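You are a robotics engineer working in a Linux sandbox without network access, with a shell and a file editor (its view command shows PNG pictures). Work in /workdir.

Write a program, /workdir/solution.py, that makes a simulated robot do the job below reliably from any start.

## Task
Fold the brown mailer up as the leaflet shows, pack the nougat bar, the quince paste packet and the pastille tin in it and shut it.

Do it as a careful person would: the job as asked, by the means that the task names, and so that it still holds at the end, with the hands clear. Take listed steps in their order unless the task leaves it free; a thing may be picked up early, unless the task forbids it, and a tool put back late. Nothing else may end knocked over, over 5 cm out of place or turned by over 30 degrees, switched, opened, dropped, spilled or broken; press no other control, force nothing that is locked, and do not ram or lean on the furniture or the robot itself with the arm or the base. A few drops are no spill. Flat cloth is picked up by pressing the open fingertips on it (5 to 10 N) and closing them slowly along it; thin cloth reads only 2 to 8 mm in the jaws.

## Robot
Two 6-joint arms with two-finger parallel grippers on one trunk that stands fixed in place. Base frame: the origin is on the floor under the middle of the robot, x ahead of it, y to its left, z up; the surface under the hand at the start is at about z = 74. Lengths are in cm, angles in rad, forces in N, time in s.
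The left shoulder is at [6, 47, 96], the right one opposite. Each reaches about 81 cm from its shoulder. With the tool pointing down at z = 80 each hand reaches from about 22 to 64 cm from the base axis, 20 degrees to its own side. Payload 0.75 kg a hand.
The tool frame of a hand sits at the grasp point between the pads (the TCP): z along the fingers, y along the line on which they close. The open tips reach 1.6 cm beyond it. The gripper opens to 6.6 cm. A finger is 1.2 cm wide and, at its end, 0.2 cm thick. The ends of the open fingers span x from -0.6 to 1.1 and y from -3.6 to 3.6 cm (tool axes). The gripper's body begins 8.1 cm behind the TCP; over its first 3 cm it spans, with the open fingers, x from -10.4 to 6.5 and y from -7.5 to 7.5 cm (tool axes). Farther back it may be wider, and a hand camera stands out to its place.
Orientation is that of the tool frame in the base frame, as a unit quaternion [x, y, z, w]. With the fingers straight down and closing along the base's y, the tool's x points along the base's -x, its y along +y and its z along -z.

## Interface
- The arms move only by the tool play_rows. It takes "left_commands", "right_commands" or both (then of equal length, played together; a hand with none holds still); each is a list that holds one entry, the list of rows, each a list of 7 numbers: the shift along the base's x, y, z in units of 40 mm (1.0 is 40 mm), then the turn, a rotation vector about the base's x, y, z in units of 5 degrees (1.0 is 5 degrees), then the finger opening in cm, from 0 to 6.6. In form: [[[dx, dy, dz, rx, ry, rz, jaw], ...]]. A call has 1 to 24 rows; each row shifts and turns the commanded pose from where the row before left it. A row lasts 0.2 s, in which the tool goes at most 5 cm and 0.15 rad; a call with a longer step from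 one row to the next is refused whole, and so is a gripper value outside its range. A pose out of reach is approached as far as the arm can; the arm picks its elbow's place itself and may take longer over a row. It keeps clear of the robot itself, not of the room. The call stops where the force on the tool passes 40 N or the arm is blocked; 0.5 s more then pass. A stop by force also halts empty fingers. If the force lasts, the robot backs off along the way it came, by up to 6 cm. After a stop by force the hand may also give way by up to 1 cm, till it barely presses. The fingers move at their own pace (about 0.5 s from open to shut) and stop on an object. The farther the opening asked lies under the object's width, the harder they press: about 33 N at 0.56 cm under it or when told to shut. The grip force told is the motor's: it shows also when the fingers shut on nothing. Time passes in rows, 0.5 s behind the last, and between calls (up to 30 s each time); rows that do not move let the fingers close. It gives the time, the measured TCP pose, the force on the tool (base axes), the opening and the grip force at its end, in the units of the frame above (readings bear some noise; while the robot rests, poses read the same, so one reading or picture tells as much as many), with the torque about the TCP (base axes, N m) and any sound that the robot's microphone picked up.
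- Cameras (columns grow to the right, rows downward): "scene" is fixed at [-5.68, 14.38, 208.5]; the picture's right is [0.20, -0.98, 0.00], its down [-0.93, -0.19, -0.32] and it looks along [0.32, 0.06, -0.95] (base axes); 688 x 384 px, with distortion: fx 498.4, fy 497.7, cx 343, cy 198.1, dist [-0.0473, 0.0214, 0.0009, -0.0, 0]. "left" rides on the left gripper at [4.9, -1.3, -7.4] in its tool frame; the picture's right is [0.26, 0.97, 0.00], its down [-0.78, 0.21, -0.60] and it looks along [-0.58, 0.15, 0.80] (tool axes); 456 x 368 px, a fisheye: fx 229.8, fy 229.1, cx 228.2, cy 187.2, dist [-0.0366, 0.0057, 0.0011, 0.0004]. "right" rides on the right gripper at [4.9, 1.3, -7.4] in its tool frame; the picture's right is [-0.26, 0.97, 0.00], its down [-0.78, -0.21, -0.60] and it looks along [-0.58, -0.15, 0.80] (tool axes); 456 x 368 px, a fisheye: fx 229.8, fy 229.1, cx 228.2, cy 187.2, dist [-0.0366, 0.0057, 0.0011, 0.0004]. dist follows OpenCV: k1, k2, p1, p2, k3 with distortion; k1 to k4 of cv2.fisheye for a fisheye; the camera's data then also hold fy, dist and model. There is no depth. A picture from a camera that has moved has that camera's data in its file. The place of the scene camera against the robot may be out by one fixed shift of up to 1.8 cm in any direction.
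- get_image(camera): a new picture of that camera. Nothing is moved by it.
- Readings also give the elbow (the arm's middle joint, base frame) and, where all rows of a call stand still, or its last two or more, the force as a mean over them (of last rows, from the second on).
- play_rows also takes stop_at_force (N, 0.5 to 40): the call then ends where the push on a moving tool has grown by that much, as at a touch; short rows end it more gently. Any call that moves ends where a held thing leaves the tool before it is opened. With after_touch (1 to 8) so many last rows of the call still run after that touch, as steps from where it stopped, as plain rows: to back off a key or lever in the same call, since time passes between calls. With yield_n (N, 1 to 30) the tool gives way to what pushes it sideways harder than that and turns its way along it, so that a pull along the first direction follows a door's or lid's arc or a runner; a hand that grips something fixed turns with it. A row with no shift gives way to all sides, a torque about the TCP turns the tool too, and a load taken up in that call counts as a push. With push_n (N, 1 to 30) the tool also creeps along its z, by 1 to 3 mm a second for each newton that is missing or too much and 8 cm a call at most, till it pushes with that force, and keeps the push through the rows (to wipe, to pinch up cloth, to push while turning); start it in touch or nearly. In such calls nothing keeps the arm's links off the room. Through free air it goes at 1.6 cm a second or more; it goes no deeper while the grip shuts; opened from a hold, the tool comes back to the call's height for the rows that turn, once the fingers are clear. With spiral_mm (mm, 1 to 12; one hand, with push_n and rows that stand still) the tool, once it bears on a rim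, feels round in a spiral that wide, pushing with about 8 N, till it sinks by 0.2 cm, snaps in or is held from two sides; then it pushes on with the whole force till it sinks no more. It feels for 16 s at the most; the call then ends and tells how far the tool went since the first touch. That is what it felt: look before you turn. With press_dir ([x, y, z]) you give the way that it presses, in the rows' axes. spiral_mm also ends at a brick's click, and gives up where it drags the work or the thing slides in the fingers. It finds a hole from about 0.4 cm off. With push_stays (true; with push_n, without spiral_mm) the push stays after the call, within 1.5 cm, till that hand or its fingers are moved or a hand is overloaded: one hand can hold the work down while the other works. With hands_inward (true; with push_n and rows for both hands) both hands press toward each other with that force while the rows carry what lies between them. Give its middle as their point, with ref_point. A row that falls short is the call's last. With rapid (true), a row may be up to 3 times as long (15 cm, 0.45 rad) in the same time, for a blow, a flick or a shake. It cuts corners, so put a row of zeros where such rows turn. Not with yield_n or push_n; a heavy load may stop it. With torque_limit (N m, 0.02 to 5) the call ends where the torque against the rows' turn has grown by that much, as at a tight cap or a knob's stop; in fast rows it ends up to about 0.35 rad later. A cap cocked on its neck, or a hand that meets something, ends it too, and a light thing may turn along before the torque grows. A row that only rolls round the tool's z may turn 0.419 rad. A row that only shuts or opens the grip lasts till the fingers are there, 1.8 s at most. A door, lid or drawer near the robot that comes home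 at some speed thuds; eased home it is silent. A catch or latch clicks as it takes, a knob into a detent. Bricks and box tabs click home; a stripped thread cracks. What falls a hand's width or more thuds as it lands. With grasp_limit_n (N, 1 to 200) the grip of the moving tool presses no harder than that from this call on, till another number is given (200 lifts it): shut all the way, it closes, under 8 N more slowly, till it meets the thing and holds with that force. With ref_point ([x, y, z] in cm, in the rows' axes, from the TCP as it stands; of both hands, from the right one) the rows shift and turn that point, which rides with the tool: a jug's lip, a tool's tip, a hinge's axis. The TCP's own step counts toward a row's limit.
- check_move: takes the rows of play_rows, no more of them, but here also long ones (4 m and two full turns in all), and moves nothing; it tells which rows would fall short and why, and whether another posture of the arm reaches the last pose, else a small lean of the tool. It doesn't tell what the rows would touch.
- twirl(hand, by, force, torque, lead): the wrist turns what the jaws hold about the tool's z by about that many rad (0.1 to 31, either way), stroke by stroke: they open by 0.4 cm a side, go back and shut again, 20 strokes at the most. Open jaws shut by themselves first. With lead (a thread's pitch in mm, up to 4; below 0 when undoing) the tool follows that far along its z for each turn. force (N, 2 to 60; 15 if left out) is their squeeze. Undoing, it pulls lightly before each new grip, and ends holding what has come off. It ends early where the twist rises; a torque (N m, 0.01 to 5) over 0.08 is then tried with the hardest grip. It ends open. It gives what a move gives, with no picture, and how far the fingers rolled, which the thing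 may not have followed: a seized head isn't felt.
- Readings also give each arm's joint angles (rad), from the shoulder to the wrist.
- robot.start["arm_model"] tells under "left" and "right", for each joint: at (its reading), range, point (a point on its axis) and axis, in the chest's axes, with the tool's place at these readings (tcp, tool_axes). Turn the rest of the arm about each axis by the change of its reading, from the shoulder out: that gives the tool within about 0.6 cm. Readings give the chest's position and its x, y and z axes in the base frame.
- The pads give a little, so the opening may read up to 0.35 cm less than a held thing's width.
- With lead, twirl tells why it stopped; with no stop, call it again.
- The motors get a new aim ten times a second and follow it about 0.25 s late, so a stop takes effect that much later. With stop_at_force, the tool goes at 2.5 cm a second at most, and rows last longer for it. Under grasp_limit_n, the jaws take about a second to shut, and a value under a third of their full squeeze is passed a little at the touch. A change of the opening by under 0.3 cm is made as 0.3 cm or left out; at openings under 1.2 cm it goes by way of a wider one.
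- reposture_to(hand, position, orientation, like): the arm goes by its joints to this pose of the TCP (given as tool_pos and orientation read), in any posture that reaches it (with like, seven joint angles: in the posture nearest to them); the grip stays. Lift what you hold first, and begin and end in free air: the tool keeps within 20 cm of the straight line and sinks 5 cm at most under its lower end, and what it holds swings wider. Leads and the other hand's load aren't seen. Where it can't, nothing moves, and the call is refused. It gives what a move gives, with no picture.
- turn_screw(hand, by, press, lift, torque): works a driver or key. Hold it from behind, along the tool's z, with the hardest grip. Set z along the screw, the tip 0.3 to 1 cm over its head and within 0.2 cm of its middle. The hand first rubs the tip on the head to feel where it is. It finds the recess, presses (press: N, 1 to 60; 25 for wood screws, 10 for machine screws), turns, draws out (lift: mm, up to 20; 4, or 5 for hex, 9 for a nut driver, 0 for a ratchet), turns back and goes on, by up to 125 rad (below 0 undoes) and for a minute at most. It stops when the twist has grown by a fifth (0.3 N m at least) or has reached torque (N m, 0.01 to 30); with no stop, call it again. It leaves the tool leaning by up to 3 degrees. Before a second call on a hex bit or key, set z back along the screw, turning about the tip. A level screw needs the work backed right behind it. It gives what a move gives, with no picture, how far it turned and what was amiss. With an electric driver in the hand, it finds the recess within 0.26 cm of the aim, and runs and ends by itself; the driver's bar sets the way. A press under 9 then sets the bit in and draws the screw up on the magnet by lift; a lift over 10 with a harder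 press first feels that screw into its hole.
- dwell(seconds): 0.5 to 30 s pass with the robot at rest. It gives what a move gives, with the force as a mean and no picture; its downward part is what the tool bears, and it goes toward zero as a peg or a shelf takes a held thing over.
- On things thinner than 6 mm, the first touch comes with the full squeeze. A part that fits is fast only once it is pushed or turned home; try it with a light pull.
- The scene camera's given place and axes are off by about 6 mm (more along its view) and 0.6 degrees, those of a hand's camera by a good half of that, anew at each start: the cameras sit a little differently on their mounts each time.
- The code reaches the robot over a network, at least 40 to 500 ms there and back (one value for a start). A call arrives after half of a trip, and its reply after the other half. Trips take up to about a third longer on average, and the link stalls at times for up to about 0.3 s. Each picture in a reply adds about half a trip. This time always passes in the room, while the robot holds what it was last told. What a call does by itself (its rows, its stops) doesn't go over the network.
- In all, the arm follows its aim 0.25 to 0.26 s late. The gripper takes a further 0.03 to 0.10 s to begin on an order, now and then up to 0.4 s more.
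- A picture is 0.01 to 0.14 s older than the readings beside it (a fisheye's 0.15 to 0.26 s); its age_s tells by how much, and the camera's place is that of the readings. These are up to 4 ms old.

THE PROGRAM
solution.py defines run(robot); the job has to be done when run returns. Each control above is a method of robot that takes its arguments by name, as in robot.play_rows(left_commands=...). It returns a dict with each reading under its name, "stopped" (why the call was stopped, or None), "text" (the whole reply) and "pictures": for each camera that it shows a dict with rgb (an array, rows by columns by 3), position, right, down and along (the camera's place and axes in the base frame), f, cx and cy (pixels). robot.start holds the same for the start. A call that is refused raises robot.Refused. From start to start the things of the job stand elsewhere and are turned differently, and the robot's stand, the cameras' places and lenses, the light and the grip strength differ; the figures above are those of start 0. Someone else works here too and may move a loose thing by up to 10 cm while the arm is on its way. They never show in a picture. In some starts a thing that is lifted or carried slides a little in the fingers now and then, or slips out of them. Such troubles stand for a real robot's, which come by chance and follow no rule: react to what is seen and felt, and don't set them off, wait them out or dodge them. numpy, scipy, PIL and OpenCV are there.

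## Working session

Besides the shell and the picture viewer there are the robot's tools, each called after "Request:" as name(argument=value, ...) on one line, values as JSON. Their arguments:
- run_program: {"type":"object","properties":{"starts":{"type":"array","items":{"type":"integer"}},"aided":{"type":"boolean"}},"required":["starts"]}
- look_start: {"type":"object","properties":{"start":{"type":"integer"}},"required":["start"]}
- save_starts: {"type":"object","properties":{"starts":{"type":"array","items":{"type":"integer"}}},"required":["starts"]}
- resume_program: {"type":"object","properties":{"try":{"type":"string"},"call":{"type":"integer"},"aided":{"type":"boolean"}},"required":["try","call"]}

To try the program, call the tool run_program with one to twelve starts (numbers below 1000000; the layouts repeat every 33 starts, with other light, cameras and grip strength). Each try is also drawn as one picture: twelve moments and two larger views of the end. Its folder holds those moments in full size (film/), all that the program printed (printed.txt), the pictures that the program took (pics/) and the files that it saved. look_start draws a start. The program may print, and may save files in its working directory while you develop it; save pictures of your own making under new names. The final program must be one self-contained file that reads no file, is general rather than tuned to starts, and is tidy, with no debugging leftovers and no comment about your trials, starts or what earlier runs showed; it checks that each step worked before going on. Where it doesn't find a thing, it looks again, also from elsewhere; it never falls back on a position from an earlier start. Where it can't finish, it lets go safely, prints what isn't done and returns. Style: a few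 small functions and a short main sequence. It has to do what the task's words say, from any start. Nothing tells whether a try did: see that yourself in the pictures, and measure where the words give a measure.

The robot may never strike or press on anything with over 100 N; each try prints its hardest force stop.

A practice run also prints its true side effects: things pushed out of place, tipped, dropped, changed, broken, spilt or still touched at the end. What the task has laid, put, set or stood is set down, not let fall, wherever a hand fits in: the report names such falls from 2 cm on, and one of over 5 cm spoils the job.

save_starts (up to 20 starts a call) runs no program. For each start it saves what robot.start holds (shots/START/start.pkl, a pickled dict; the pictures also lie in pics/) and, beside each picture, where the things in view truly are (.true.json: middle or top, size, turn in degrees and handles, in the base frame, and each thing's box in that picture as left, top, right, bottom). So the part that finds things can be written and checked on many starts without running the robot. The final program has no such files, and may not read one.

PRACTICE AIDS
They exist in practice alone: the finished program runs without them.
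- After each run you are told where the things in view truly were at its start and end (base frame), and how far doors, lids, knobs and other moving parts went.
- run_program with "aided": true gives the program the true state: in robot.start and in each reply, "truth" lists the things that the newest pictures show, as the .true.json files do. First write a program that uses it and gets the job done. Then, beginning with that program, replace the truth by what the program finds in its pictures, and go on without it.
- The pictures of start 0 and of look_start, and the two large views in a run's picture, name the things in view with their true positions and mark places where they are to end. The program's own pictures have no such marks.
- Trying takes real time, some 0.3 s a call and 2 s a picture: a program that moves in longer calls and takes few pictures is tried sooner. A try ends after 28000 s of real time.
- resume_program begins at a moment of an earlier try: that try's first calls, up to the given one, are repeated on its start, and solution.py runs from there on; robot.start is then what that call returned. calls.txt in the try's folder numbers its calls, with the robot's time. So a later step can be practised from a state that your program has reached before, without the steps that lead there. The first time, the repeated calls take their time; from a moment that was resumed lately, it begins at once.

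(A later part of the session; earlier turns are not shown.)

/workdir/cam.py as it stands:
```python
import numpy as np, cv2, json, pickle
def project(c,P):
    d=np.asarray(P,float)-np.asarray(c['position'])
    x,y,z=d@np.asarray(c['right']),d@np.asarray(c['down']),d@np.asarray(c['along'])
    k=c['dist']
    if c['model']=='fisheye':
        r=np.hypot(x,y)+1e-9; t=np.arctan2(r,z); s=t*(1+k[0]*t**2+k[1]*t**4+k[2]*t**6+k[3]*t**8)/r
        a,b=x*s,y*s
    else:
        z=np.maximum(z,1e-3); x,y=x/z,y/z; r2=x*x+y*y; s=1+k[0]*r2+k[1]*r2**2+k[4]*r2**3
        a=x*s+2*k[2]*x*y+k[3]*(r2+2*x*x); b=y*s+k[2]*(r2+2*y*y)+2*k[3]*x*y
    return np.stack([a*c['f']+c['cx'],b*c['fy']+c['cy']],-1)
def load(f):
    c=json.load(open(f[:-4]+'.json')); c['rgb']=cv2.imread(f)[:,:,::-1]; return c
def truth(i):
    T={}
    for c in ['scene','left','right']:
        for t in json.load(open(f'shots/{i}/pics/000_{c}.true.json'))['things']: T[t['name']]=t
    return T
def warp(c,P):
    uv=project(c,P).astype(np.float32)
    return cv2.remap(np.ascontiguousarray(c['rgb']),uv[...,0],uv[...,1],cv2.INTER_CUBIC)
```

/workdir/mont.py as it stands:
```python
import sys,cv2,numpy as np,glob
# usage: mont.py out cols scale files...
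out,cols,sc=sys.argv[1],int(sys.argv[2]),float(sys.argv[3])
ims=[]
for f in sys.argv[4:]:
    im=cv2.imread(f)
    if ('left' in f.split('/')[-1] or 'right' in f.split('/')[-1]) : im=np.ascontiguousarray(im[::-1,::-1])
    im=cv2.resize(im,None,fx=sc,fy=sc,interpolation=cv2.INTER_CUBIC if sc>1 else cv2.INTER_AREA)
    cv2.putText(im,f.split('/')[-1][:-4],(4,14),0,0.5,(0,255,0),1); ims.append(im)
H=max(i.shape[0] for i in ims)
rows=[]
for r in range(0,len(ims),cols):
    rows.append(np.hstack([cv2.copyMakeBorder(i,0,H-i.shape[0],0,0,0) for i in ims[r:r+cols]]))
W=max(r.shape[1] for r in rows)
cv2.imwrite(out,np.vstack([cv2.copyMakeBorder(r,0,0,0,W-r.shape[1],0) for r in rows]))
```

View /workdir/tmp/a.png

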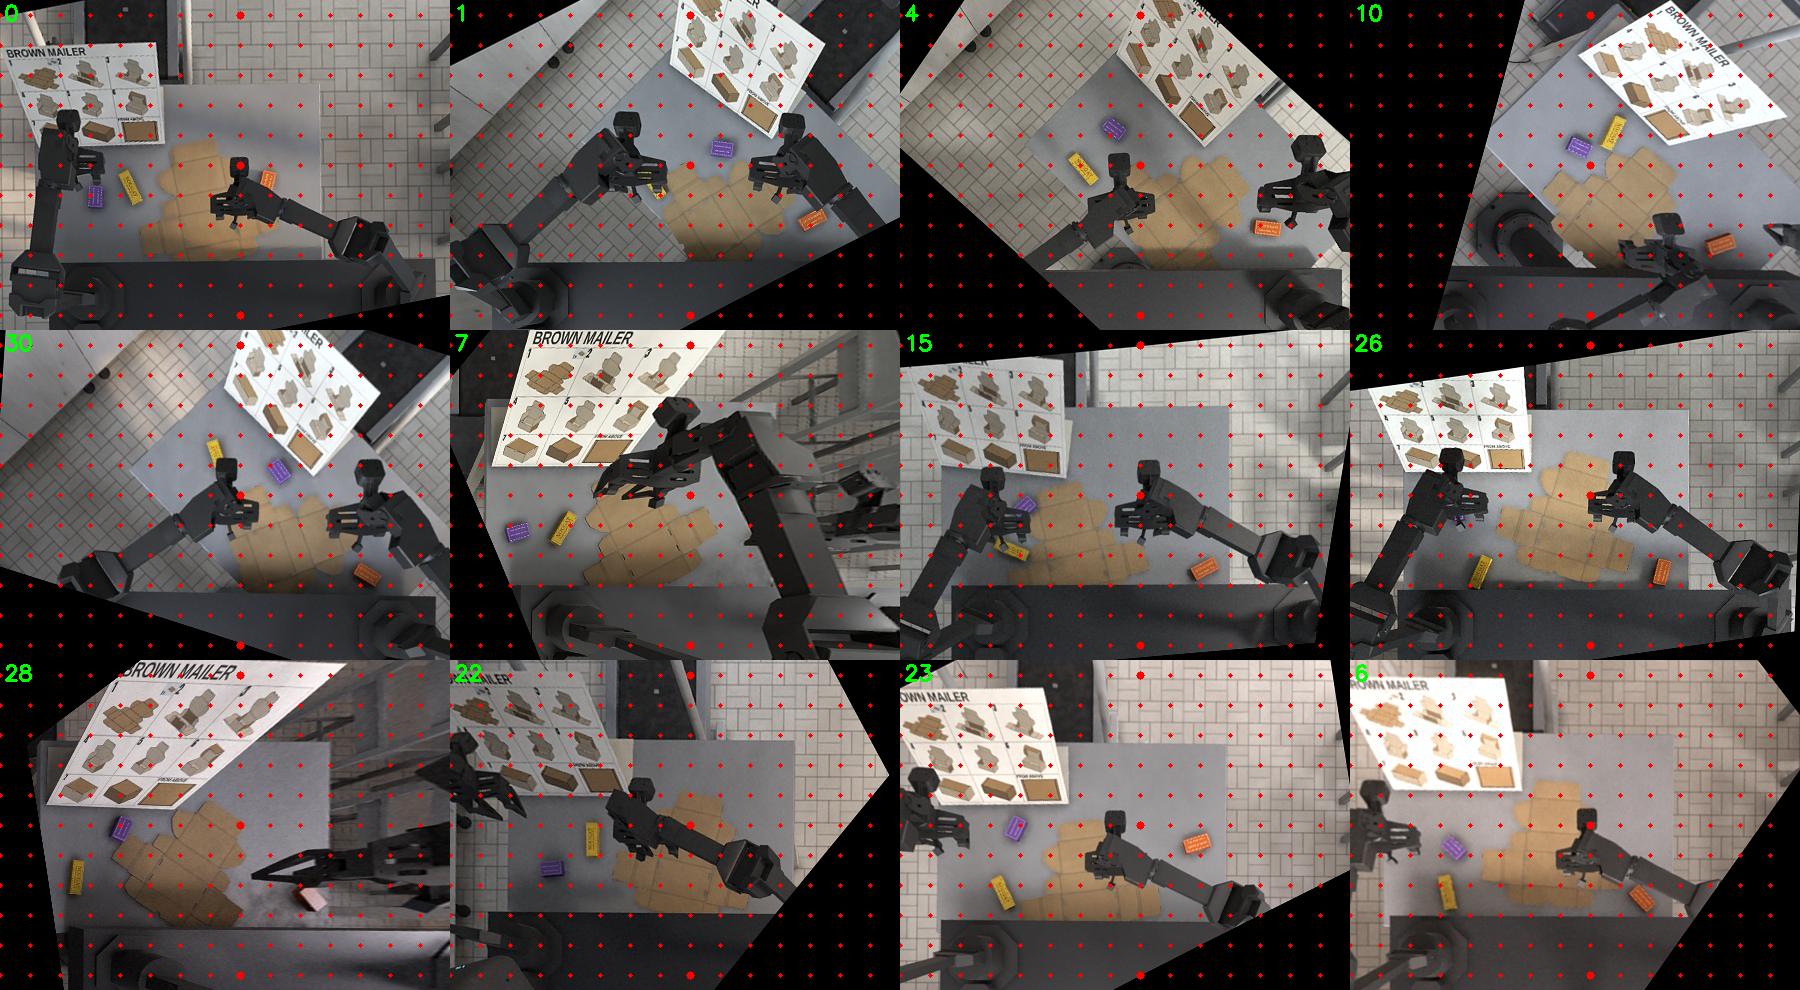

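View /workdir/tmp/b.png

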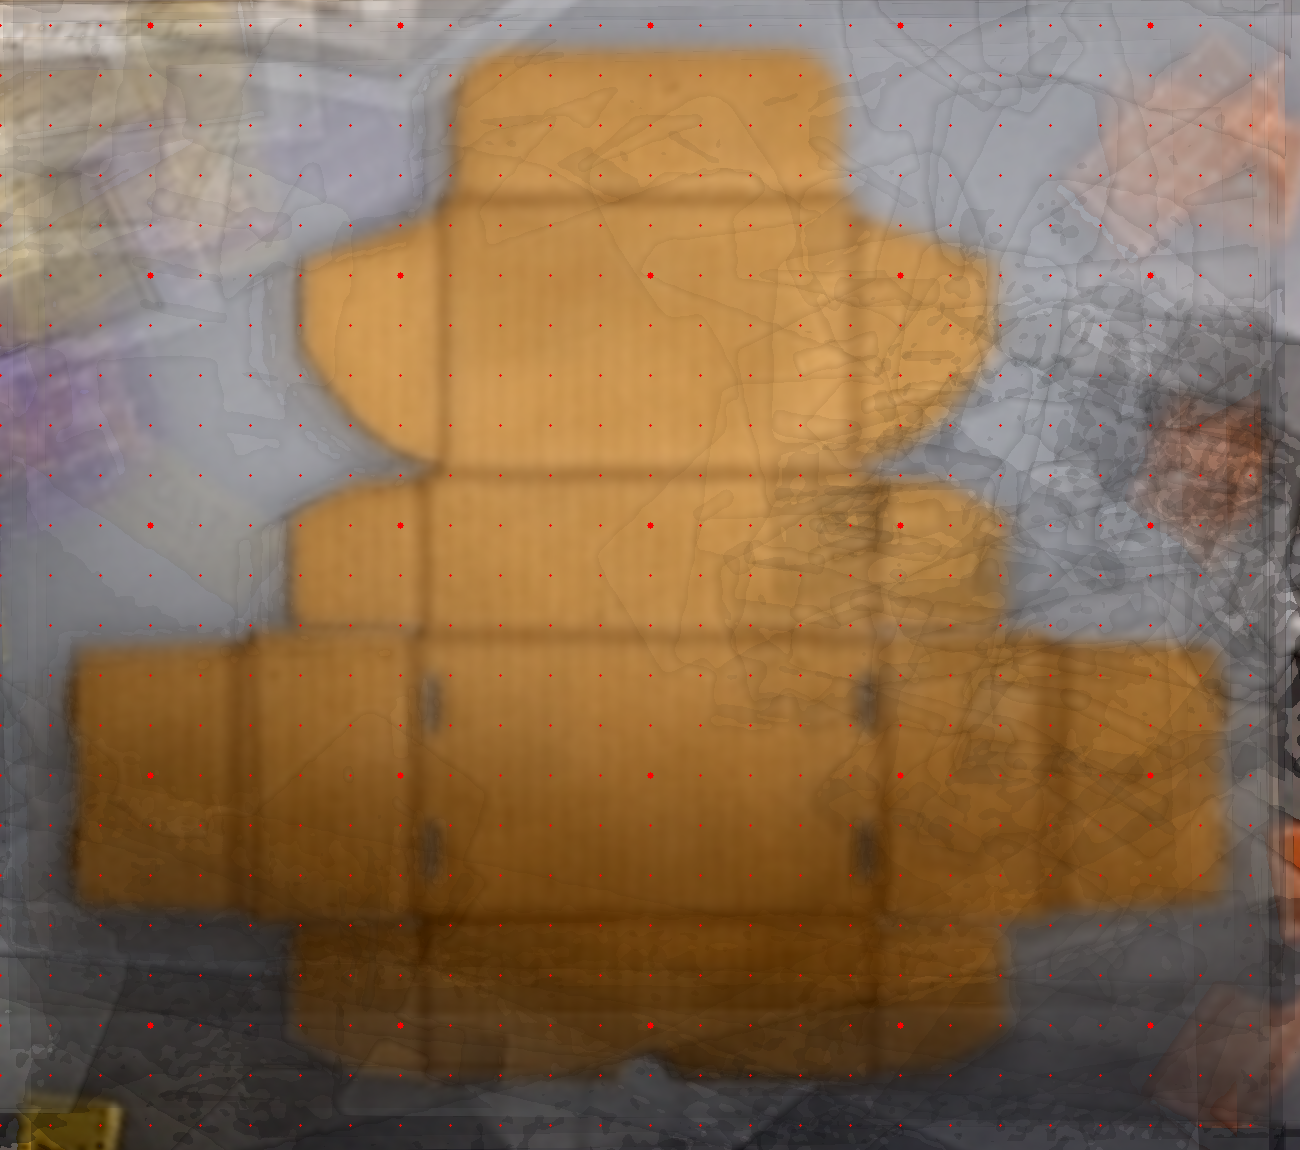

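```bash
cd /workdir
cat > lib0.py <<'E'
import time, pickle
import numpy as np, cv2
from scipy.spatial.transform import Rotation as Rot
np.set_printoptions(suppress=True,precision=2,linewidth=200)
def unit(v):
    v=np.asarray(v,float); return v/np.linalg.norm(v)
def frame(z,y):
    z=unit(z); y=np.asarray(y,float); y=unit(y-z*(y@z)); return np.column_stack([np.cross(y,z),y,z])
def rot(ax,deg): return Rot.from_rotvec(unit(ax)*np.radians(deg)).as_matrix()
X,Y,Z=np.eye(3)
DOWN=frame([0,0,-1],[0,1,0])
TIP=np.array([0.25,0,1.6])
SHORT={'front wall':'F','back wall':'B','lid':'lid','tuck flap':'tuck'}
for s_,S_ in (('left','L'),('right','R')):
    for a_,b_ in (('outer wall','o'),('wall top','t'),('inner wall','i'),('front ear','fe'),('back ear','be'),('lid wing','w')): SHORT[s_+' '+a_]=S_+b_
class Bot:
    def __init__(s,robot):
        s.r=robot; s.last=dict(robot.start); s.cmd={}; s.jaw={}; s.log=[]; s.truth={}
        s.take(robot.start)
        for h in ('left','right'):
            s.cmd[h]=s.pose(h); s.jaw[h]=min(6.6,s.last[h+'_opening'])
    def take(s,rep):
        s.last.update(rep)
        for t in rep.get('truth',[]) or []: s.truth[t['name']]=t
        return rep
    def pose(s,h):
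        """fingertip pose as read"""
        R=Rot.from_quat(s.last[h+'_orientation']).as_matrix()
        return np.array(s.last[h+'_tool_pos'],float)+R@TIP,R
    def box(s):
        m=s.truth['brown mailer']; return np.array([*m['centre'][:2],74.0]),rot(Z,m['yaw'])
    def go(s,step=3.0,turn=0.12,hold=0,left=None,right=None,**kw):
        """targets: (tip, R, jaw) or a list of them"""
        P={}
        for h,t in (('left',left),('right',right)):
            if t is None: continue
            cur=(*s.cmd[h],s.jaw[h]); P[h]=[cur]
            for w in (t if isinstance(t,list) else [t]):
                w=list(w)+[None]*(3-len(w)); cur=tuple(c if x is None else (np.array(x,float) if i<2 else x) for i,(c,x) in enumerate(zip(cur,w))); P[h].append(cur)
        N=max(map(len,P.values()))
        for h in P: P[h]+=[P[h][-1]]*(N-len(P[h]))
        S={h:[P[h][0]] for h in P}
        for k in range(1,N):
            n=1
            for h in P:
                (p0,R0,_),(p,R,j)=P[h][k-1:k+1]
                n=max(n,int(np.ceil(np.linalg.norm(p-p0)/step-1e-6)),int(np.ceil(Rot.from_matrix(R@R0.T).magnitude()/turn)))
            for h in P:
                (p0,R0,_),(p,R,j)=P[h][k-1:k+1]; w=Rot.from_matrix(R@R0.T).as_rotvec()
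                S[h]+=[(p0+(p-p0)*i/n,Rot.from_rotvec(w*i/n).as_matrix()@R0,j) for i in range(1,n+1)]
        for h in S: S[h]+=[S[h][-1]]*hold
        rows={h:[[*map(float,(b[0]-b[1]@TIP-a[0]+a[1]@TIP)/4),*map(float,np.degrees(Rot.from_matrix(b[1]@a[1].T).as_rotvec())/5),float(b[2])] for a,b in zip(S[h],S[h][1:])] for h in S}
        n=len(next(iter(rows.values())))
        for i in range(0,n,24):
            rep=s.take(s.r.play_rows(**{h+'_commands':[rows[h][i:i+24]] for h in S},**kw))
            bad=rep['stopped'] or [v for k,v in rep.items() if 'out of reach' in k]
            snd=[l for l in rep['text'].split('\n') if 'sound' in l or 'heard' in l or 'click' in l]
            if snd: print('SOUND',snd)
            if bad: print('STOP',bad); break
        for h in S:
            s.cmd[h]=s.pose(h) if bad else S[h][-1][:2]; s.jaw[h]=S[h][-1][2]
        return rep
    def by(s,h,d,**kw): return s.go(**{h:(s.cmd[h][0]+d,)},**kw)
    def img(s,c):
        rep=s.take(s.r.get_image(camera=c)); return rep['pictures'][c]
    def state(s):
        m=s.truth.get('brown mailer',{})
        return f"box {m.get('centre')} {m.get('yaw')} t{m.get('tilt')} "+' '.join(f"{SHORT[n[13:]]}={t['now']:g}" for n,t in s.truth.items() if 'now' in t and abs(t['now'])>0.5)
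    def show(s,tag,h,st=True):
        c,B=s.box(); p,R=s.pose(h)
        print(tag,h[0],'p',B.T@(p-c),'err',B.T@(p-s.cmd[h][0]),np.degrees(Rot.from_matrix(R@s.cmd[h][1].T).as_rotvec()).round(1),'F',(B.T@s.last[h+'_force']).round(1),s.state() if st else '')
E
cat > exp.py <<'E'
def run(robot):
    b=Bot(robot)
    c,B=b.box(); U,V=B[:,0],B[:,1]
    W=lambda u,v,z:c+B@[u,v,z]
    RL=frame(U*0.25-Z,V)@np.eye(3)
    RL=frame(U*0.25-Z,-U)
    RR=frame(-U*0.6-Z,-U)
    b.go(right=(W(27,0,12),frame(-Z,-U),0))
    b.go(left=(W(-5,0,12),RL,0),right=(W(25,0,4),RR,0))
    b.img('scene')
    b.go(left=(W(-5,0,2),))
    for z in np.arange(1.5,-1.6,-0.5):
        b.go(left=(W(-5,0,z),)); b.show(f'dn {z}','left',0)
    b.img('left'); b.img('right')
    for z in np.arange(2,-0.9,-0.4):
        b.go(right=(W(25,0,z),)); b.show(f'dn {z:.1f}','right',0)
    b.img('right')
    for u in np.arange(24.5,21.4,-0.5):
        b.go(right=(W(u,0,-0.8),)); b.show(f'in {u}','right')
    b.img('right')
    for z in np.arange(-0.4,3,0.4):
        b.go(right=(W(21.5,0,z),)); b.show(f'up {z:.1f}','right')
    b.img('right');b.img('scene'); b.show('end','right')
E
cat lib0.py exp.py > solution.py
```

```text
(no output)
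```

Request:
run_program(starts=[0], aided=true)

```text
start 0: the program ran to its end; ended at 37 s after 41 calls; force stops 1, the hardest at 40 N; side effects: treat box is still touched; picture: runs/004_start0/film.png
truly, at the start (base frame, cm): brown mailer middle [30.6, 9.8, 74.1], turned -79.0 degrees; nougat bar middle [44.0, 35.9, 74.8], turned -155.0 degrees; brown mailer inside top [31.0, 9.8, 74.3], turned -79.0 degrees; quince paste packet middle [44.6, -9.4, 74.8], turned -15.0 degrees; pastille tin middle [41.0, 47.5, 74.8], turned -3.0 degrees; brown mailer right outer wall middle [33.0, -2.6, 74.1], turned to -0.0 degrees (shut 90.0, open 0.0); brown mailer right front ear middle [24.2, -3.2, 74.1], turned to -0.0 degrees (shut 90.0, open 0.0); brown mailer front wall middle [21.9, 8.1, 74.1], turned to 0.0 degrees (shut 90.0, open 0.0); brown mailer right wall top middle [33.7, -6.1, 74.1], turned to 0.0 degrees (shut 90.0, open 0.0); brown mailer right back ear middle [41.4, 0.1, 74.1], turned to 0.0 degrees (shut 90.0, open 0.0); brown mailer right inner wall middle [34.3, -9.6, 74.1], turned to 0.0 degrees (shut 90.0, open 0.0); brown mailer back wall middle [39.4, 11.4, 74.1], turned to -0.0 degrees (shut 90.0, open 0.0); brown mailer left front ear middle [19.9, 19.4, 74.1], turned to -0.0 degrees (shut 90.0, open 0.0); brown mailer left outer wall middle [28.3, 22.1, 74.1], turned to -0.0 degrees (shut 90.0, open 0.0); brown mailer right lid wing middle [50.0, 2.7, 74.1], turned to 0.0 degrees (shut 90.0, open 0.0); brown mailer left back ear middle [37.1, 22.7, 74.1], turned to 0.0 degrees (shut 90.0, open 0.0)
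truly, at the end (base frame, cm): brown mailer middle [30.9, 9.4, 74.1], turned -79.0 degrees; nougat bar middle [44.0, 35.9, 74.8], turned -155.0 degrees; brown mailer inside top [31.3, 9.5, 74.3], turned -79.0 degrees; quince paste packet middle [44.6, -9.5, 74.8], turned -14.0 degrees; pastille tin middle [41.0, 47.5, 74.8], turned -3.0 degrees; brown mailer right inner wall middle [34.6, -9.9, 74.2], turned to 0.0 degrees (shut 90.0, open 0.0); brown mailer right wall top middle [33.9, -6.5, 74.2], turned to 0.0 degrees (shut 90.0, open 0.0); brown mailer left outer wall middle [28.6, 21.8, 74.1], turned to -0.0 degrees (shut 90.0, open 0.0); brown mailer right outer wall middle [33.3, -2.9, 74.2], turned to 0.0 degrees (shut 90.0, open 0.0); brown mailer back wall middle [39.7, 11.1, 74.1], turned to -0.0 degrees (shut 90.0, open 0.0); brown mailer left back ear middle [37.4, 22.4, 74.2], turned to 0.0 degrees (shut 90.0, open 0.0); brown mailer front wall middle [22.2, 7.8, 74.2], turned to 0.0 degrees (shut 90.0, open 0.0); brown mailer left wall top middle [27.9, 25.3, 74.1], turned to 0.0 degrees (shut 90.0, open 0.0); brown mailer left front ear middle [20.2, 19.1, 74.2], turned to 0.0 degrees (shut 90.0, open 0.0); brown mailer right front ear middle [24.4, -3.5, 74.2], turned to 0.0 degrees (shut 90.0, open 0.0); brown mailer left inner wall middle [27.2, 28.8, 74.1], turned to -0.0 degrees (shut 90.0, open 0.0)
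truly, parts that move: brown mailer right outer wall turns from 90 (shut) to 0 (open) degrees: -0 at the start, -0 to -0 on the way, 0 at the end; brown mailer right front ear turns from 90 (shut) to 0 (open) degrees: -0 at the start, -0 to -0 on the way, 0 at the end; brown mailer front wall turns from 90 (shut) to 0 (open) degrees: 0 at the start, 0 to 0 on the way, 0 at the end; brown mailer right wall top turns from 90 (shut) to 0 (open) degrees: 0 at the start, 0 to 0 on the way, 0 at the end; brown mailer right back ear turns from 90 (shut) to 0 (open) degrees: 0 at the start, 0 to 0 on the way, 0 at the end; brown mailer right inner wall turns from 90 (shut) to 0 (open) degrees: 0 at the start, 0 to 0 on the way, 0 at the end; brown mailer back wall turns from 90 (shut) to 0 (open) degrees: -0 at the start, -0 to -0 on the way, -0 at the end; brown mailer left front ear turns from 90 (shut) to 0 (open) degrees: -0 at the start, -0 to -0 on the way, 0 at the end
.6 -0.4  0. ] F [-0.9  0.1  3.8] 
dn 0.4 r p [24.34 -0.35  2.08] err [-0.21 -0.14  1.68] [ 1.6 -0.4  0. ] F [-0.7  0.   3.3] 
dn 0.0 r p [24.4  -0.46  1.53] err [-0.15 -0.24  1.53] [ 1.5 -0.3 -0. ] F [ 2.2 -3.3  4.2] 
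dn -0.4 r p [24.39 -0.43  1.18] err [-0.16 -0.21  1.58] [ 1.5 -0.2 -0.2] F [ 1.3 -3.   4.9] 
dn -0.8 r p [24.41 -0.47  0.78] err [-0.14 -0.26  1.58] [ 1.5 -0.1 -0.1] F [ 2.5 -4.7  4.5] 
in 24.5 r p [24.05 -0.73  0.68] err [ 0.   -0.51  1.48] [ 1.4 -0.1  0.2] F [ 3.6 -7.4  4.8] box [30.9, 9.4, 74.2] -79.0 t0 
in 24.0 r p [23.59 -0.65  0.57] err [ 0.04 -0.44  1.37] [ 1.4 -0.1  0. ] F [ 4.4 -7.1  5. ] box [30.9, 9.4, 74.2] -79.0 t0 
in 23.5 r p [23.03 -0.56  0.62] err [-0.02 -0.34  1.42] [ 1.5 -0.  -0.1] F [ 4.6 -7.6  4.8] box [30.9, 9.4, 74.2] -79.0 t0 
in 23.0 r p [22.49 -0.56  0.62] err [-0.06 -0.34  1.42] [ 1.5 -0.  -0.1] F [ 5.  -7.2  4.1] box [30.9, 9.4, 74.2] -79.0 t0 
in 22.5 r p [21.97 -0.56  0.57] err [-0.08 -0.35  1.37] [ 1.4 -0.  -0.1] F [ 3.7 -7.1  4.7] box [30.9, 9.4, 74.2] -79.0 t0 
in 22.0 r p [21.49 -0.65  0.53] err [-0.06 -0.44  1.33] [ 1.4 -0.1  0. ] F [ 4.9 -7.4  4.8] box [30.9, 9.4, 74.2] -79.0 t0 
in 21.5 r p [20.99 -0.62  0.62] err [-0.06 -0.4   1.42] [ 1.4 -0.  -0.1] F [ 4.8 -8.1  4.4] box [30.9, 9.4, 74.2] -79.0 t0 
up -0.4 r p [21.04 -0.62  0.57] err [-0.01 -0.4   0.97] [ 1.1  0.1 -0.3] F [ 1.3 -2.8  1.1] box [30.9, 9.4, 74.2] -79.0 t0 
up 0.0 r p [21.16 -0.74  0.5 ] err [ 0.11 -0.52  0.5 ] [ 0.7  0.3 -0.2] F [-0.2 -0.7 -3.4] box [30.9, 9.4, 74.2] -79.0 t0 
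up 0.4 r p [21.22 -0.9   0.47] err [ 0.17 -0.68  0.07] [ 0.4  0.9 -0.2] F [-1.7  2.  -6.2] box [30.9, 9.4, 74.2] -79.0 t0 
up 0.8 r p [21.22 -0.87  0.71] err [ 0.17 -0.65 -0.09] [ 0.4  0.9 -0.3] F [-2.2  5.5 -7. ] box [30.9, 9.4, 74.2] -79.0 t0 
up 1.2 r p [21.17 -0.86  1.15] err [ 0.12 -0.64 -0.05] [ 0.4  0.9 -0.3] F [-3.5  5.3 -7.1] box [30.9, 9.4, 74.1] -79.0 t0 
up 1.6 r p [21.18 -0.8   1.57] err [ 0.13 -0.59 -0.03] [ 0.4  0.7 -0.2] F [-3.7  3.6 -8. ] box [30.9, 9.4, 74.1] -79.0 t0 
up 2.0 r p [21.17 -0.82  1.97] err [ 0.12 -0.6  -0.03] [ 0.4  0.7 -0.2] F [-3.4  5.1 -7.2] box [30.9, 9.4, 74.1] -79.0 t0 
up 2.4 r p [21.16 -0.82  2.35] err [ 0.11 -0.61 -0.05] [ 0.4  0.9 -0.2] F [-2.8  4.2 -7.3] box [30.9, 9.4, 74.1] -79.0 t0 
up 2.8 r p [21.17 -0.83  2.77] err [ 0.12 -0.61 -0.03] [ 0.4  0.9 -0.2] F [-2.3  4.2 -7.1] box [30.9, 9.4, 74.1] -79.0 t0 
end r p [21.17 -0.83  2.77] err [ 0.12 -0.61 -0.03] [ 0.4  0.9 -0.2] F [-2.3  4.2 -7.1] box [30.9, 9.4, 74.1] -79.0 t0
```

```bash
cd /workdir; R=runs/004_start0; head -16 $R/printed.txt | cut -c1-220; ls $R/pics | grep png; python3 mont.py tmp/a.png 3 1.2 $(ls $R/pics/*.png | tail -n +4)
```

```text
dn 1.5 l p [-5.04  0.02  1.96] err [-0.04  0.02  0.46] [ 0.5 -0.7  0.2] F [2.5 1.  4.4] 
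dn 1.0 l p [-5.04  0.01  1.4 ] err [-0.04  0.01  0.4 ] [ 0.5 -0.7  0.2] F [2.6 1.6 5. ] 
dn 0.5 l p [-5.05 -0.02  0.9 ] err [-0.05 -0.02  0.4 ] [ 0.5 -0.7  0.2] F [1.2 1.8 4.7] 
dn 0.0 l p [-5.09 -0.    0.38] err [-0.09 -0.    0.38] [ 0.5 -0.7  0.2] F [1.7 1.1 4.8] 
dn -0.5 l p [-5.07 -0.03  0.3 ] err [0.04 0.05 0.8 ] [ 0.1 -0.8  0.2] F [-5.  -0.7 18.3] 
dn -1.0 l p [-5.14 -0.03  0.29] err [0.19 0.11 1.29] [-0.4 -1.1  0.2] F [-9.9 -3.  27.8] 
STOP stopped in row 1 (left hand): the force on the tool passed its limit at 40 N (the readings are from after the stop); the commanded pose is now the measured one
dn -1.5 l p [-4.82  0.02  0.48] err [0. 0. 0.] [0. 0. 0.] F [2.  0.3 0.1] 
dn 2.0 r p [24.36 -0.3   3.68] err [-0.19 -0.08  1.68] [ 1.5 -0.4  0. ] F [-0.2  0.   4. ] 
dn 1.6 r p [24.35 -0.32  3.17] err [-0.2  -0.1   1.57] [ 1.6 -0.2 -0.2] F [-0.2 -0.1  4. ] 
dn 1.2 r p [24.36 -0.33  2.86] err [-0.19 -0.11  1.66] [ 1.6 -0.3 -0. ] F [0.9 0.1 4.9] 
dn 0.8 r p [24.35 -0.35  2.44] err [-0.2  -0.13  1.64] [ 1.6 -0.4  0. ] F [-0.9  0.1  3.8] 
dn 0.4 r p [24.34 -0.35  2.08] err [-0.21 -0.14  1.68] [ 1.6 -0.4  0. ] F [-0.7  0.   3.3] 
dn 0.0 r p [24.4  -0.46  1.53] err [-0.15 -0.24  1.53] [ 1.5 -0.3 -0. ] F [ 2.2 -3.3  4.2] 
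dn -0.4 r p [24.39 -0.43  1.18] err [-0.16 -0.21  1.58] [ 1.5 -0.2 -0.2] F [ 1.3 -3.   4.9] 
dn -0.8 r p [24.41 -0.47  0.78] err [-0.14 -0.26  1.58] [ 1.5 -0.1 -0.1] F [ 2.5 -4.7  4.5] 
000_left.png
000_right.png
000_scene.png
004_scene.png
014_left.png
015_right.png
026_right.png
035_right.png
046_right.png
047_scene.png
```

View /workdir/tmp/a.png

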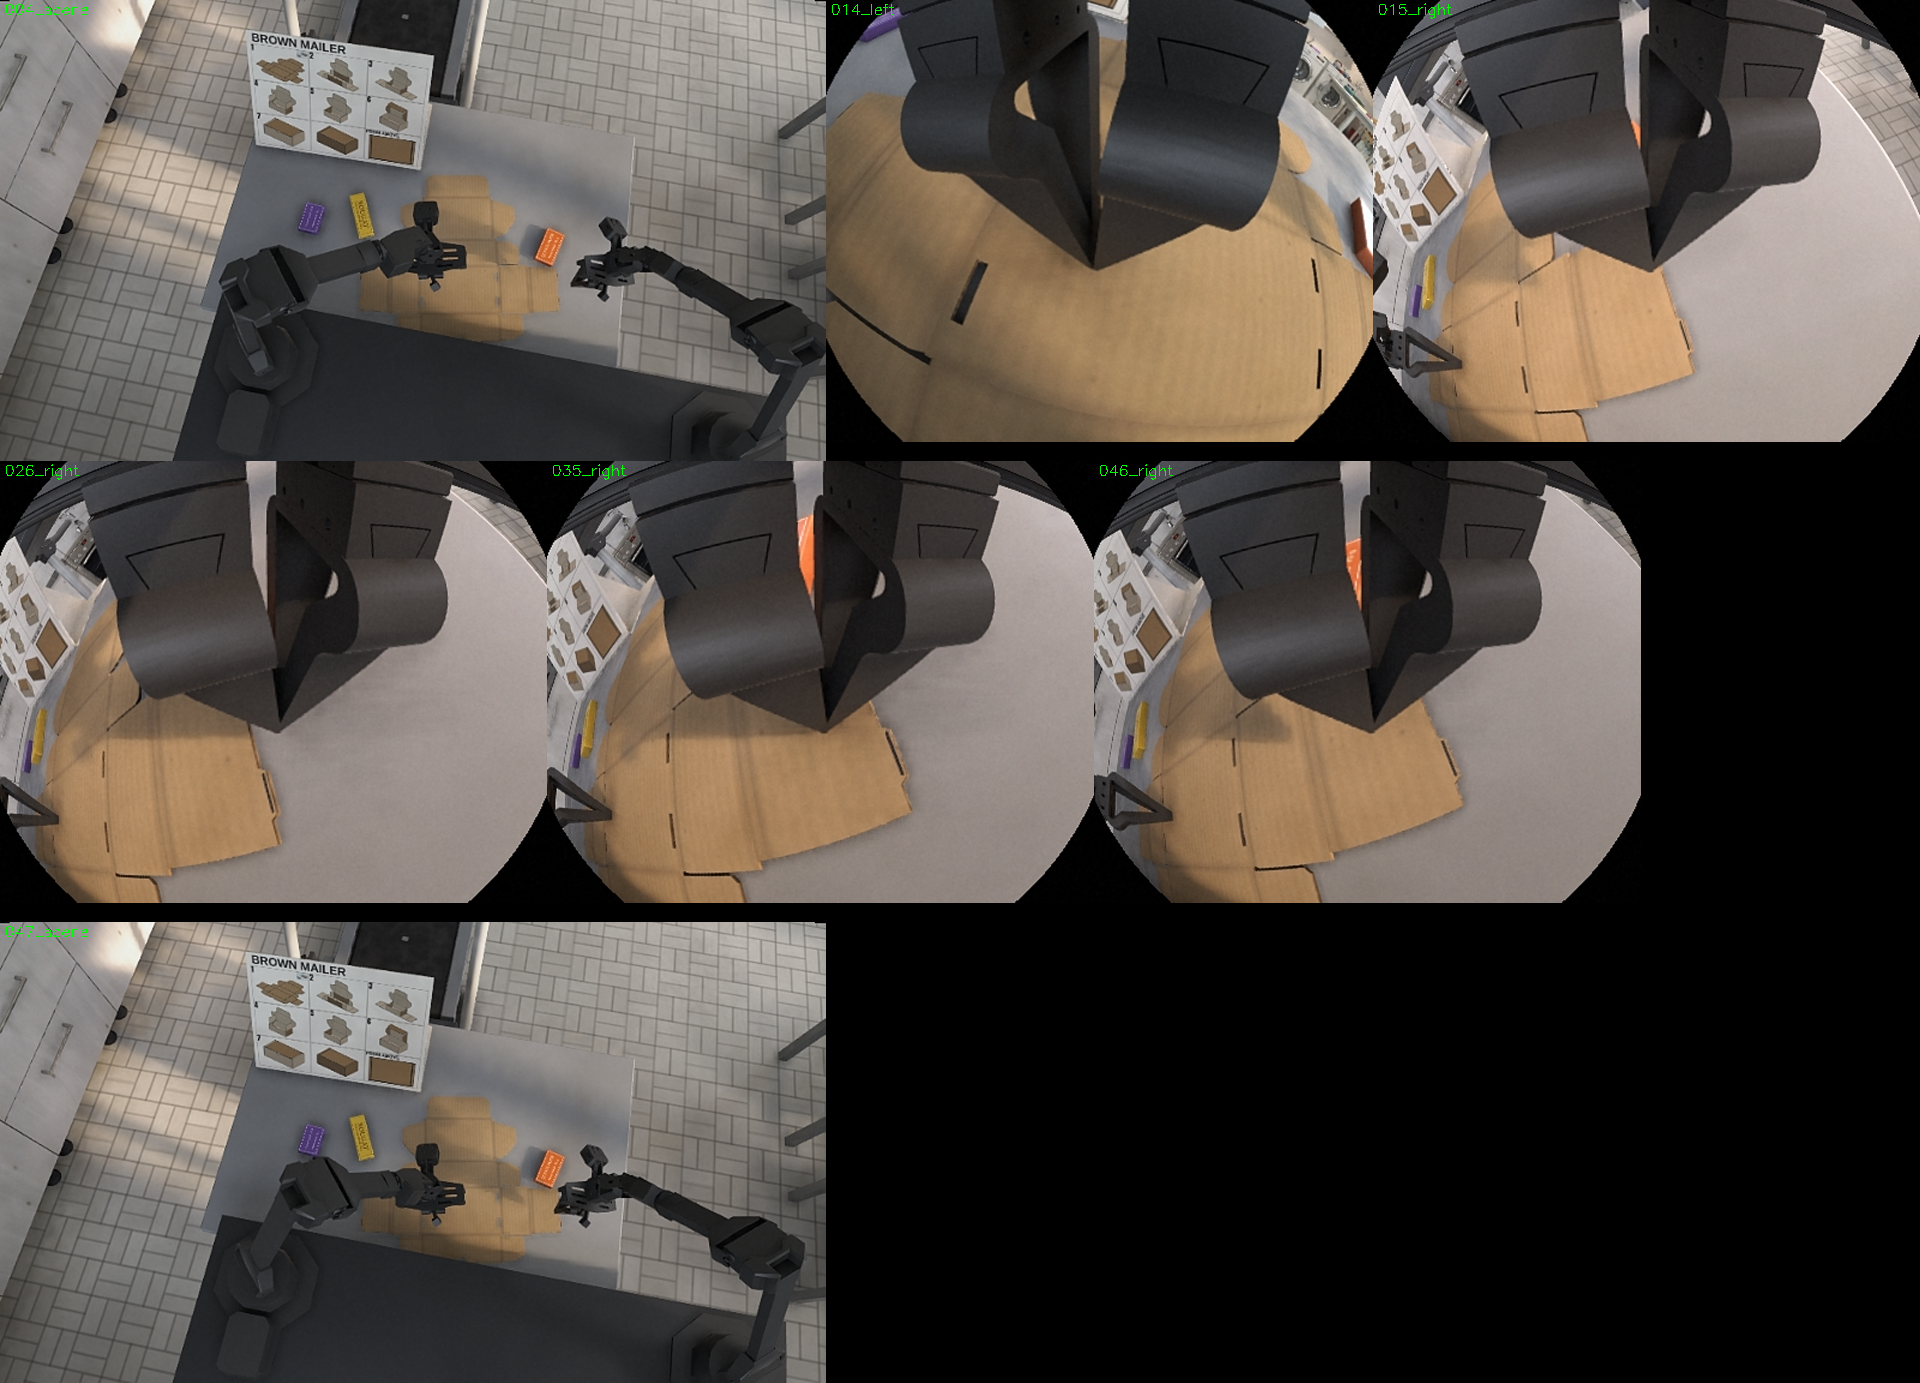

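```bash
cd /workdir && cat > exp.py <<'E'
import builtins
LOG=open('log.txt','w')
def print(*a): builtins.print(*a,file=LOG,flush=True)
def run(robot):
    b=Bot(robot)
    c,B=b.box(); U,V=B[:,0],B[:,1]
    W=lambda u,v,z:c+B@[u,v,z]
    RL=frame(U*0.25-Z,-U)
    RR=frame(-U*0.6-Z,-U)
    b.go(right=(W(27,0,12),frame(-Z,-U),0))
    b.go(left=(W(-5,0,12),RL,0),right=(W(25,0,4),RR,0))
    b.img('scene')
    b.go(left=(W(-5,0,2),))
    b.go(left=(W(-5,0,-0.5),),step=0.6); b.show('hold','left')
    b.go(right=(W(26,0,-0.8),),step=1)
    for z in np.arange(-1.2,-2.5,-0.4):
        b.go(right=(W(26,0,z),)); b.show(f'dn {z:.1f}','right',0)
    b.img('right')
    for u in np.arange(25,20.4,-0.75):
        b.go(right=(W(u,0,-2.2),)); b.show(f'in {u}','right')
    b.img('right')
    for z in np.arange(-1.4,4,0.8):
        b.go(right=(W(20.5-max(z,0)*0.3,0,z),)); b.show(f'up {z:.1f}','right')
    b.img('right'); b.show('end','right')
E
cat lib0.py exp.py > solution.py
```

```text
(no output)
```

Request:
run_program(starts=[0], aided=true)

```text
start 0: the program ran to its end; ended at 30 s after 27 calls; force stops 7, the hardest at 47 N; side effects: treat box is still touched; picture: runs/005_start0/film.png
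truly, at the start (base frame, cm): brown mailer middle [30.6, 9.8, 74.1], turned -79.0 degrees; nougat bar middle [44.0, 35.9, 74.8], turned -155.0 degrees; brown mailer inside top [31.0, 9.8, 74.3], turned -79.0 degrees; quince paste packet middle [44.6, -9.4, 74.8], turned -15.0 degrees; pastille tin middle [41.0, 47.5, 74.8], turned -3.0 degrees; brown mailer right outer wall middle [33.0, -2.6, 74.1], turned to -0.0 degrees (shut 90.0, open 0.0); brown mailer right front ear middle [24.2, -3.2, 74.1], turned to -0.0 degrees (shut 90.0, open 0.0); brown mailer front wall middle [21.9, 8.1, 74.1], turned to 0.0 degrees (shut 90.0, open 0.0); brown mailer right wall top middle [33.7, -6.1, 74.1], turned to 0.0 degrees (shut 90.0, open 0.0); brown mailer right back ear middle [41.4, 0.1, 74.1], turned to 0.0 degrees (shut 90.0, open 0.0); brown mailer right inner wall middle [34.3, -9.6, 74.1], turned to 0.0 degrees (shut 90.0, open 0.0); brown mailer back wall middle [39.4, 11.4, 74.1], turned to -0.0 degrees (shut 90.0, open 0.0); brown mailer left front ear middle [19.9, 19.4, 74.1], turned to -0.0 degrees (shut 90.0, open 0.0); brown mailer left outer wall middle [28.3, 22.1, 74.1], turned to -0.0 degrees (shut 90.0, open 0.0); brown mailer right lid wing middle [50.0, 2.7, 74.1], turned to 0.0 degrees (shut 90.0, open 0.0); brown mailer left back ear middle [37.1, 22.7, 74.1], turned to 0.0 degrees (shut 90.0, open 0.0)
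truly, at the end (base frame, cm): brown mailer middle [30.2, 12.4, 74.1], turned -82.0 degrees; nougat bar middle [44.0, 35.9, 74.8], turned -155.0 degrees; brown mailer inside top [30.6, 12.4, 74.3], turned -82.0 degrees; quince paste packet middle [44.6, -9.4, 74.8], turned -15.0 degrees; pastille tin middle [41.0, 47.5, 74.8], turned -3.0 degrees; brown mailer right inner wall middle [33.0, -7.2, 74.2], turned to -0.0 degrees (shut 90.0, open 0.0); brown mailer right wall top middle [32.5, -3.7, 74.2], turned to 0.0 degrees (shut 90.0, open 0.0); brown mailer front wall middle [21.5, 11.1, 74.2], turned to 0.0 degrees (shut 90.0, open 0.0); brown mailer back wall middle [39.1, 13.6, 74.1], turned to -0.0 degrees (shut 90.0, open 0.0); brown mailer left outer wall middle [28.5, 24.8, 74.2], turned to 0.0 degrees (shut 90.0, open 0.0); brown mailer right outer wall middle [32.0, -0.1, 74.2], turned to 0.0 degrees (shut 90.0, open 0.0); brown mailer left back ear middle [37.3, 25.0, 74.2], turned to 0.0 degrees (shut 90.0, open 0.0); brown mailer left front ear middle [20.0, 22.5, 74.2], turned to 0.0 degrees (shut 90.0, open 0.0); brown mailer left wall top middle [28.0, 28.4, 74.2], turned to 0.0 degrees (shut 90.0, open 0.0); brown mailer right back ear middle [40.5, 2.2, 74.2], turned to 0.0 degrees (shut 90.0, open 0.0); brown mailer right front ear middle [23.2, -0.2, 74.2], turned to 0.0 degrees (shut 90.0, open 0.0)
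truly, parts that move: brown mailer right outer wall turns from 90 (shut) to 0 (open) degrees: -0 at the start, -0 to -0 on the way, 0 at the end; brown mailer right front ear turns from 90 (shut) to 0 (open) degrees: -0 at the start, -0 to -0 on the way, 0 at the end; brown mailer front wall turns from 90 (shut) to 0 (open) degrees: 0 at the start, 0 to 0 on the way, 0 at the end; brown mailer right wall top turns from 90 (shut) to 0 (open) degrees: 0 at the start, 0 to 0 on the way, 0 at the end; brown mailer right back ear turns from 90 (shut) to 0 (open) degrees: 0 at the start, 0 to 0 on the way, 0 at the end; brown mailer right inner wall turns from 90 (shut) to 0 (open) degrees: 0 at the start, 0 to 0 on the way, -0 at the end; brown mailer back wall turns from 90 (shut) to 0 (open) degrees: -0 at the start, -0 to -0 on the way, -0 at the end; brown mailer left front ear turns from 90 (shut) to 0 (open) degrees: -0 at the start, -0 to -0 on the way, 0 at the end
```

```bash
cd /workdir; R=$(ls -d runs/* | tail -1); ls $R; cat $R/log.txt;  python3 mont.py tmp/a.png 3 1.2 $(ls $R/pics/*right.png | tail -n +2)
```

```text
calls.txt
film
film.png
log.txt
pics
printed.txt
solution.py
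hold l p [-5.1  -0.04  0.3 ] err [0.01 0.04 0.8 ] [ 0.  -0.6  0.2] F [-4.9 -1.7 17.7] box [30.7, 9.7, 74.1] -79.0 t0 
dn -1.2 r p [25.57 -0.18  0.12] err [-0.21 -0.12  1.32] [ 1.4 -0.1  0.1] F [ 2.2 -0.5  9.3] 
dn -1.6 r p [25.55 -0.14  0.11] err [-0.24 -0.08  1.71] [ 1.6 -0.2  0.2] F [ 5.6 -4.7 16.8] 
dn -2.0 r p [25.54 -0.12  0.09] err [-0.24 -0.06  2.09] [ 1.8 -0.2  0.3] F [ 8.8 -9.8 23.8] 
dn -2.4 r p [25.54 -0.09  0.09] err [-0.25 -0.03  2.49] [ 2.  -0.4  0.5] F [ 12.6 -15.   32.3] 
STOP stopped in row 1 (right hand): the force on the tool passed its limit at 40 N (the readings are from after the stop); the commanded pose is now the measured one
in 25.0 r p [25.36  0.04  0.35] err [0. 0. 0.] [0. 0. 0.] F [-0.7 -1.3  1.3] box [30.7, 9.6, 74.1] -79.0 t0 
STOP stopped in row 1 (right hand): the force on the tool passed its limit at 47 N (the readings are from after the stop); the commanded pose is now the measured one
in 24.25 r p [25.07  0.3   0.18] err [0. 0. 0.] [0. 0. 0.] F [ 1.2 -1.9  2.9] box [30.7, 9.6, 74.1] -79.0 t0 
STOP stopped in row 1 (right hand): the force on the tool passed its limit at 40 N (the readings are from after the stop); the commanded pose is now the measured one
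in 23.5 r p [24.73  0.55  0.2 ] err [0. 0. 0.] [0. 0. 0.] F [-1.9  0.6 -0.7] box [30.7, 9.6, 74.1] -79.0 t0 
STOP stopped in row 2 (right hand): the force on the tool passed its limit at 40 N (the readings are from after the stop); the commanded pose is now the measured one
in 22.75 r p [24.29  0.77  0.18] err [0. 0. 0.] [0. 0. 0.] F [-0.1 -0.1  1.2] box [30.7, 9.6, 74.1] -79.0 t0 
STOP stopped in row 2 (right hand): the force on the tool passed its limit at 40 N (the readings are from after the stop); the commanded pose is now the measured one
in 22.0 r p [23.71  0.91  0.2 ] err [0. 0. 0.] [0. 0. 0.] F [-2.   0.1  0.2] box [30.8, 9.6, 74.1] -79.0 t0 
STOP stopped in row 2 (right hand): the force on the tool passed its limit at 40 N (the readings are from after the stop); the commanded pose is now the measured one
in 21.25 r p [23.28  1.04  0.21] err [0. 0. 0.] [0. 0. 0.] F [-2.3  0.  -0.7] box [30.8, 9.7, 74.1] -79.0 t0 
STOP stopped in row 2 (right hand): the force on the tool passed its limit at 40 N (the readings are from after the stop); the commanded pose is now the measured one
in 20.5 r p [23.28  1.65  0.22] err [0. 0. 0.] [0. 0. 0.] F [-0.9 -1.1  0.2] box [30.7, 10.1, 74.1] -80.0 t0 
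up -1.4 r p [23.15  1.37  0.31] err [0.47 1.3  1.71] [ 1.1 -1.3 -1. ] F [12.4 -5.6 18.4] box [30.5, 12.0, 74.1] -80.0 t0 
up -0.6 r p [23.07  1.62  0.31] err [0.3  1.17 0.91] [ 1.  -0.8 -1.3] F [3.7 5.3 5.8] box [30.5, 12.1, 74.1] -81.0 t0 
up 0.2 r p [23.11  1.33  0.3 ] err [0.26 0.7  0.1 ] [ 0.2 -0.3 -0.7] F [-2.   7.9 -1.3] box [30.3, 12.2, 74.2] -81.0 t0 
up 1.0 r p [23.07  1.24  0.3 ] err [ 0.38  0.23 -0.7 ] [-0.6  0.2 -0.2] F [-3.   7.4 -6.3] box [30.3, 12.3, 74.2] -82.0 t0 
up 1.8 r p [22.96  0.9   0.62] err [ 0.39 -0.18 -1.18] [-1.1  0.7  0.1] F [-1.4  2.8 -6.9] box [30.2, 12.4, 74.1] -82.0 t0 
up 2.6 r p [22.68  0.77  1.46] err [ 0.35 -0.3  -1.14] [-1.3  0.8  0.1] F [-1.4  2.4 -6.7] box [30.2, 12.4, 74.1] -82.0 t0 
up 3.4 r p [22.48  0.63  2.09] err [ 0.4  -0.42 -1.31] [-1.4  1.   0.2] F [ 0.2 -1.2 -6.2] box [30.2, 12.4, 74.1] -82.0 t0 
end r p [22.48  0.63  2.09] err [ 0.4  -0.42 -1.31] [-1.4  1.   0.2] F [ 0.2 -1.2 -6.2] box [30.2, 12.4, 74.1] -82.0 t0 
```

```bash
cd /workdir && cat > kin.py <<'E'
import numpy as np
from scipy.spatial.transform import Rotation as Rot
class Arm:
    def __init__(s,model,chest):
        idx=[0,1,3,4,5,6]
        s.q0=np.array(model['at'])[idx]; s.rng=np.array(model['range'])[idx]
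        s.pt=np.array(model['point'])[idx]+chest; ax=np.array(model['axis'])[idx]; s.ax=ax/np.linalg.norm(ax,axis=1)[:,None]
        s.tcp=np.array(model['tcp'])+chest
        s.R0=Rot.from_matrix(np.array(model['tool_axes']).T).as_matrix()
    def fk(s,q):
        R=np.eye(3); t=np.zeros(3); P=[];A=[]
        for a,p,d in zip(s.ax,s.pt,q-s.q0):
            P.append(R@p+t); A.append(R@a)
            K=np.array([[0,-a[2],a[1]],[a[2],0,-a[0]],[-a[1],a[0],0]])
            Ri=np.eye(3)+np.sin(d)*K+(1-np.cos(d))*K@K
            t=t+R@(p-Ri@p); R=R@Ri
        p=R@s.tcp+t; A=np.array(A)
        return p,R@s.R0,np.vstack([np.cross(A,p-np.array(P)).T,A.T])
    def ik(s,p,R,q):
        q=np.array(q,float)
        for _ in range(40):
            p0,R0,J=s.fk(q); e=np.r_[p-p0,20*Rot.from_matrix(R@R0.T).as_rotvec()]
            if np.abs(e).max()<1e-3: break
            J[3:]*=20; d=np.linalg.solve(J.T@J+0.05*np.eye(6),J.T@e); q=q+d*min(1,0.3/np.abs(d).max())
        return q,np.abs(e).max()
E
cat > exp.py <<'E'
def run(robot):
    b=Bot(robot); D=[]
    rng=np.random.default_rng(0)
    def rec(tag,pic=None):
        d={k:v for k,v in b.last.items() if k not in('pictures','truth','text')}
        D.append(dict(tag=tag,rep=d,cmd=dict(b.cmd),pic=pic,box=b.truth['brown mailer']))
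    rec('start')
    b.go(left=(None,None,6.6),right=(None,None,6.6)); rec('zero')
    b.go(left=([35,28,92],DOWN,6.6),right=([35,-10,92],DOWN,6.6)); rec('go')
    for k in range(14):
        T={}
        for h,s in (('left',1),('right',-1)):
            p=np.array([rng.uniform(28,44),s*rng.uniform(10,20)+(6 if s>0 else 2),rng.uniform(82,94)])
            R=rot(X,-s*rng.uniform(0,25))@rot(Y,rng.uniform(-5,25))@rot(Z,rng.uniform(-35,35))@DOWN
            T[h]=(p,R,6.6 if k%3 else 0)
        b.go(**T); rec('big')
        b.go(left=(),right=(),hold=2); rec('rest')
        for h in T: rec('pic',(h,b.img(h)))
        for j in range(3):
            b.go(**{h:(b.cmd[h][0]+unit(rng.normal(size=3))*rng.uniform(.5,2.5),) for h in T}); rec('small')
    pickle.dump(D,open('data.pkl','wb'))
    print('done')
E
cat lib0.py exp.py > solution.py
```

```text
(no output)
```

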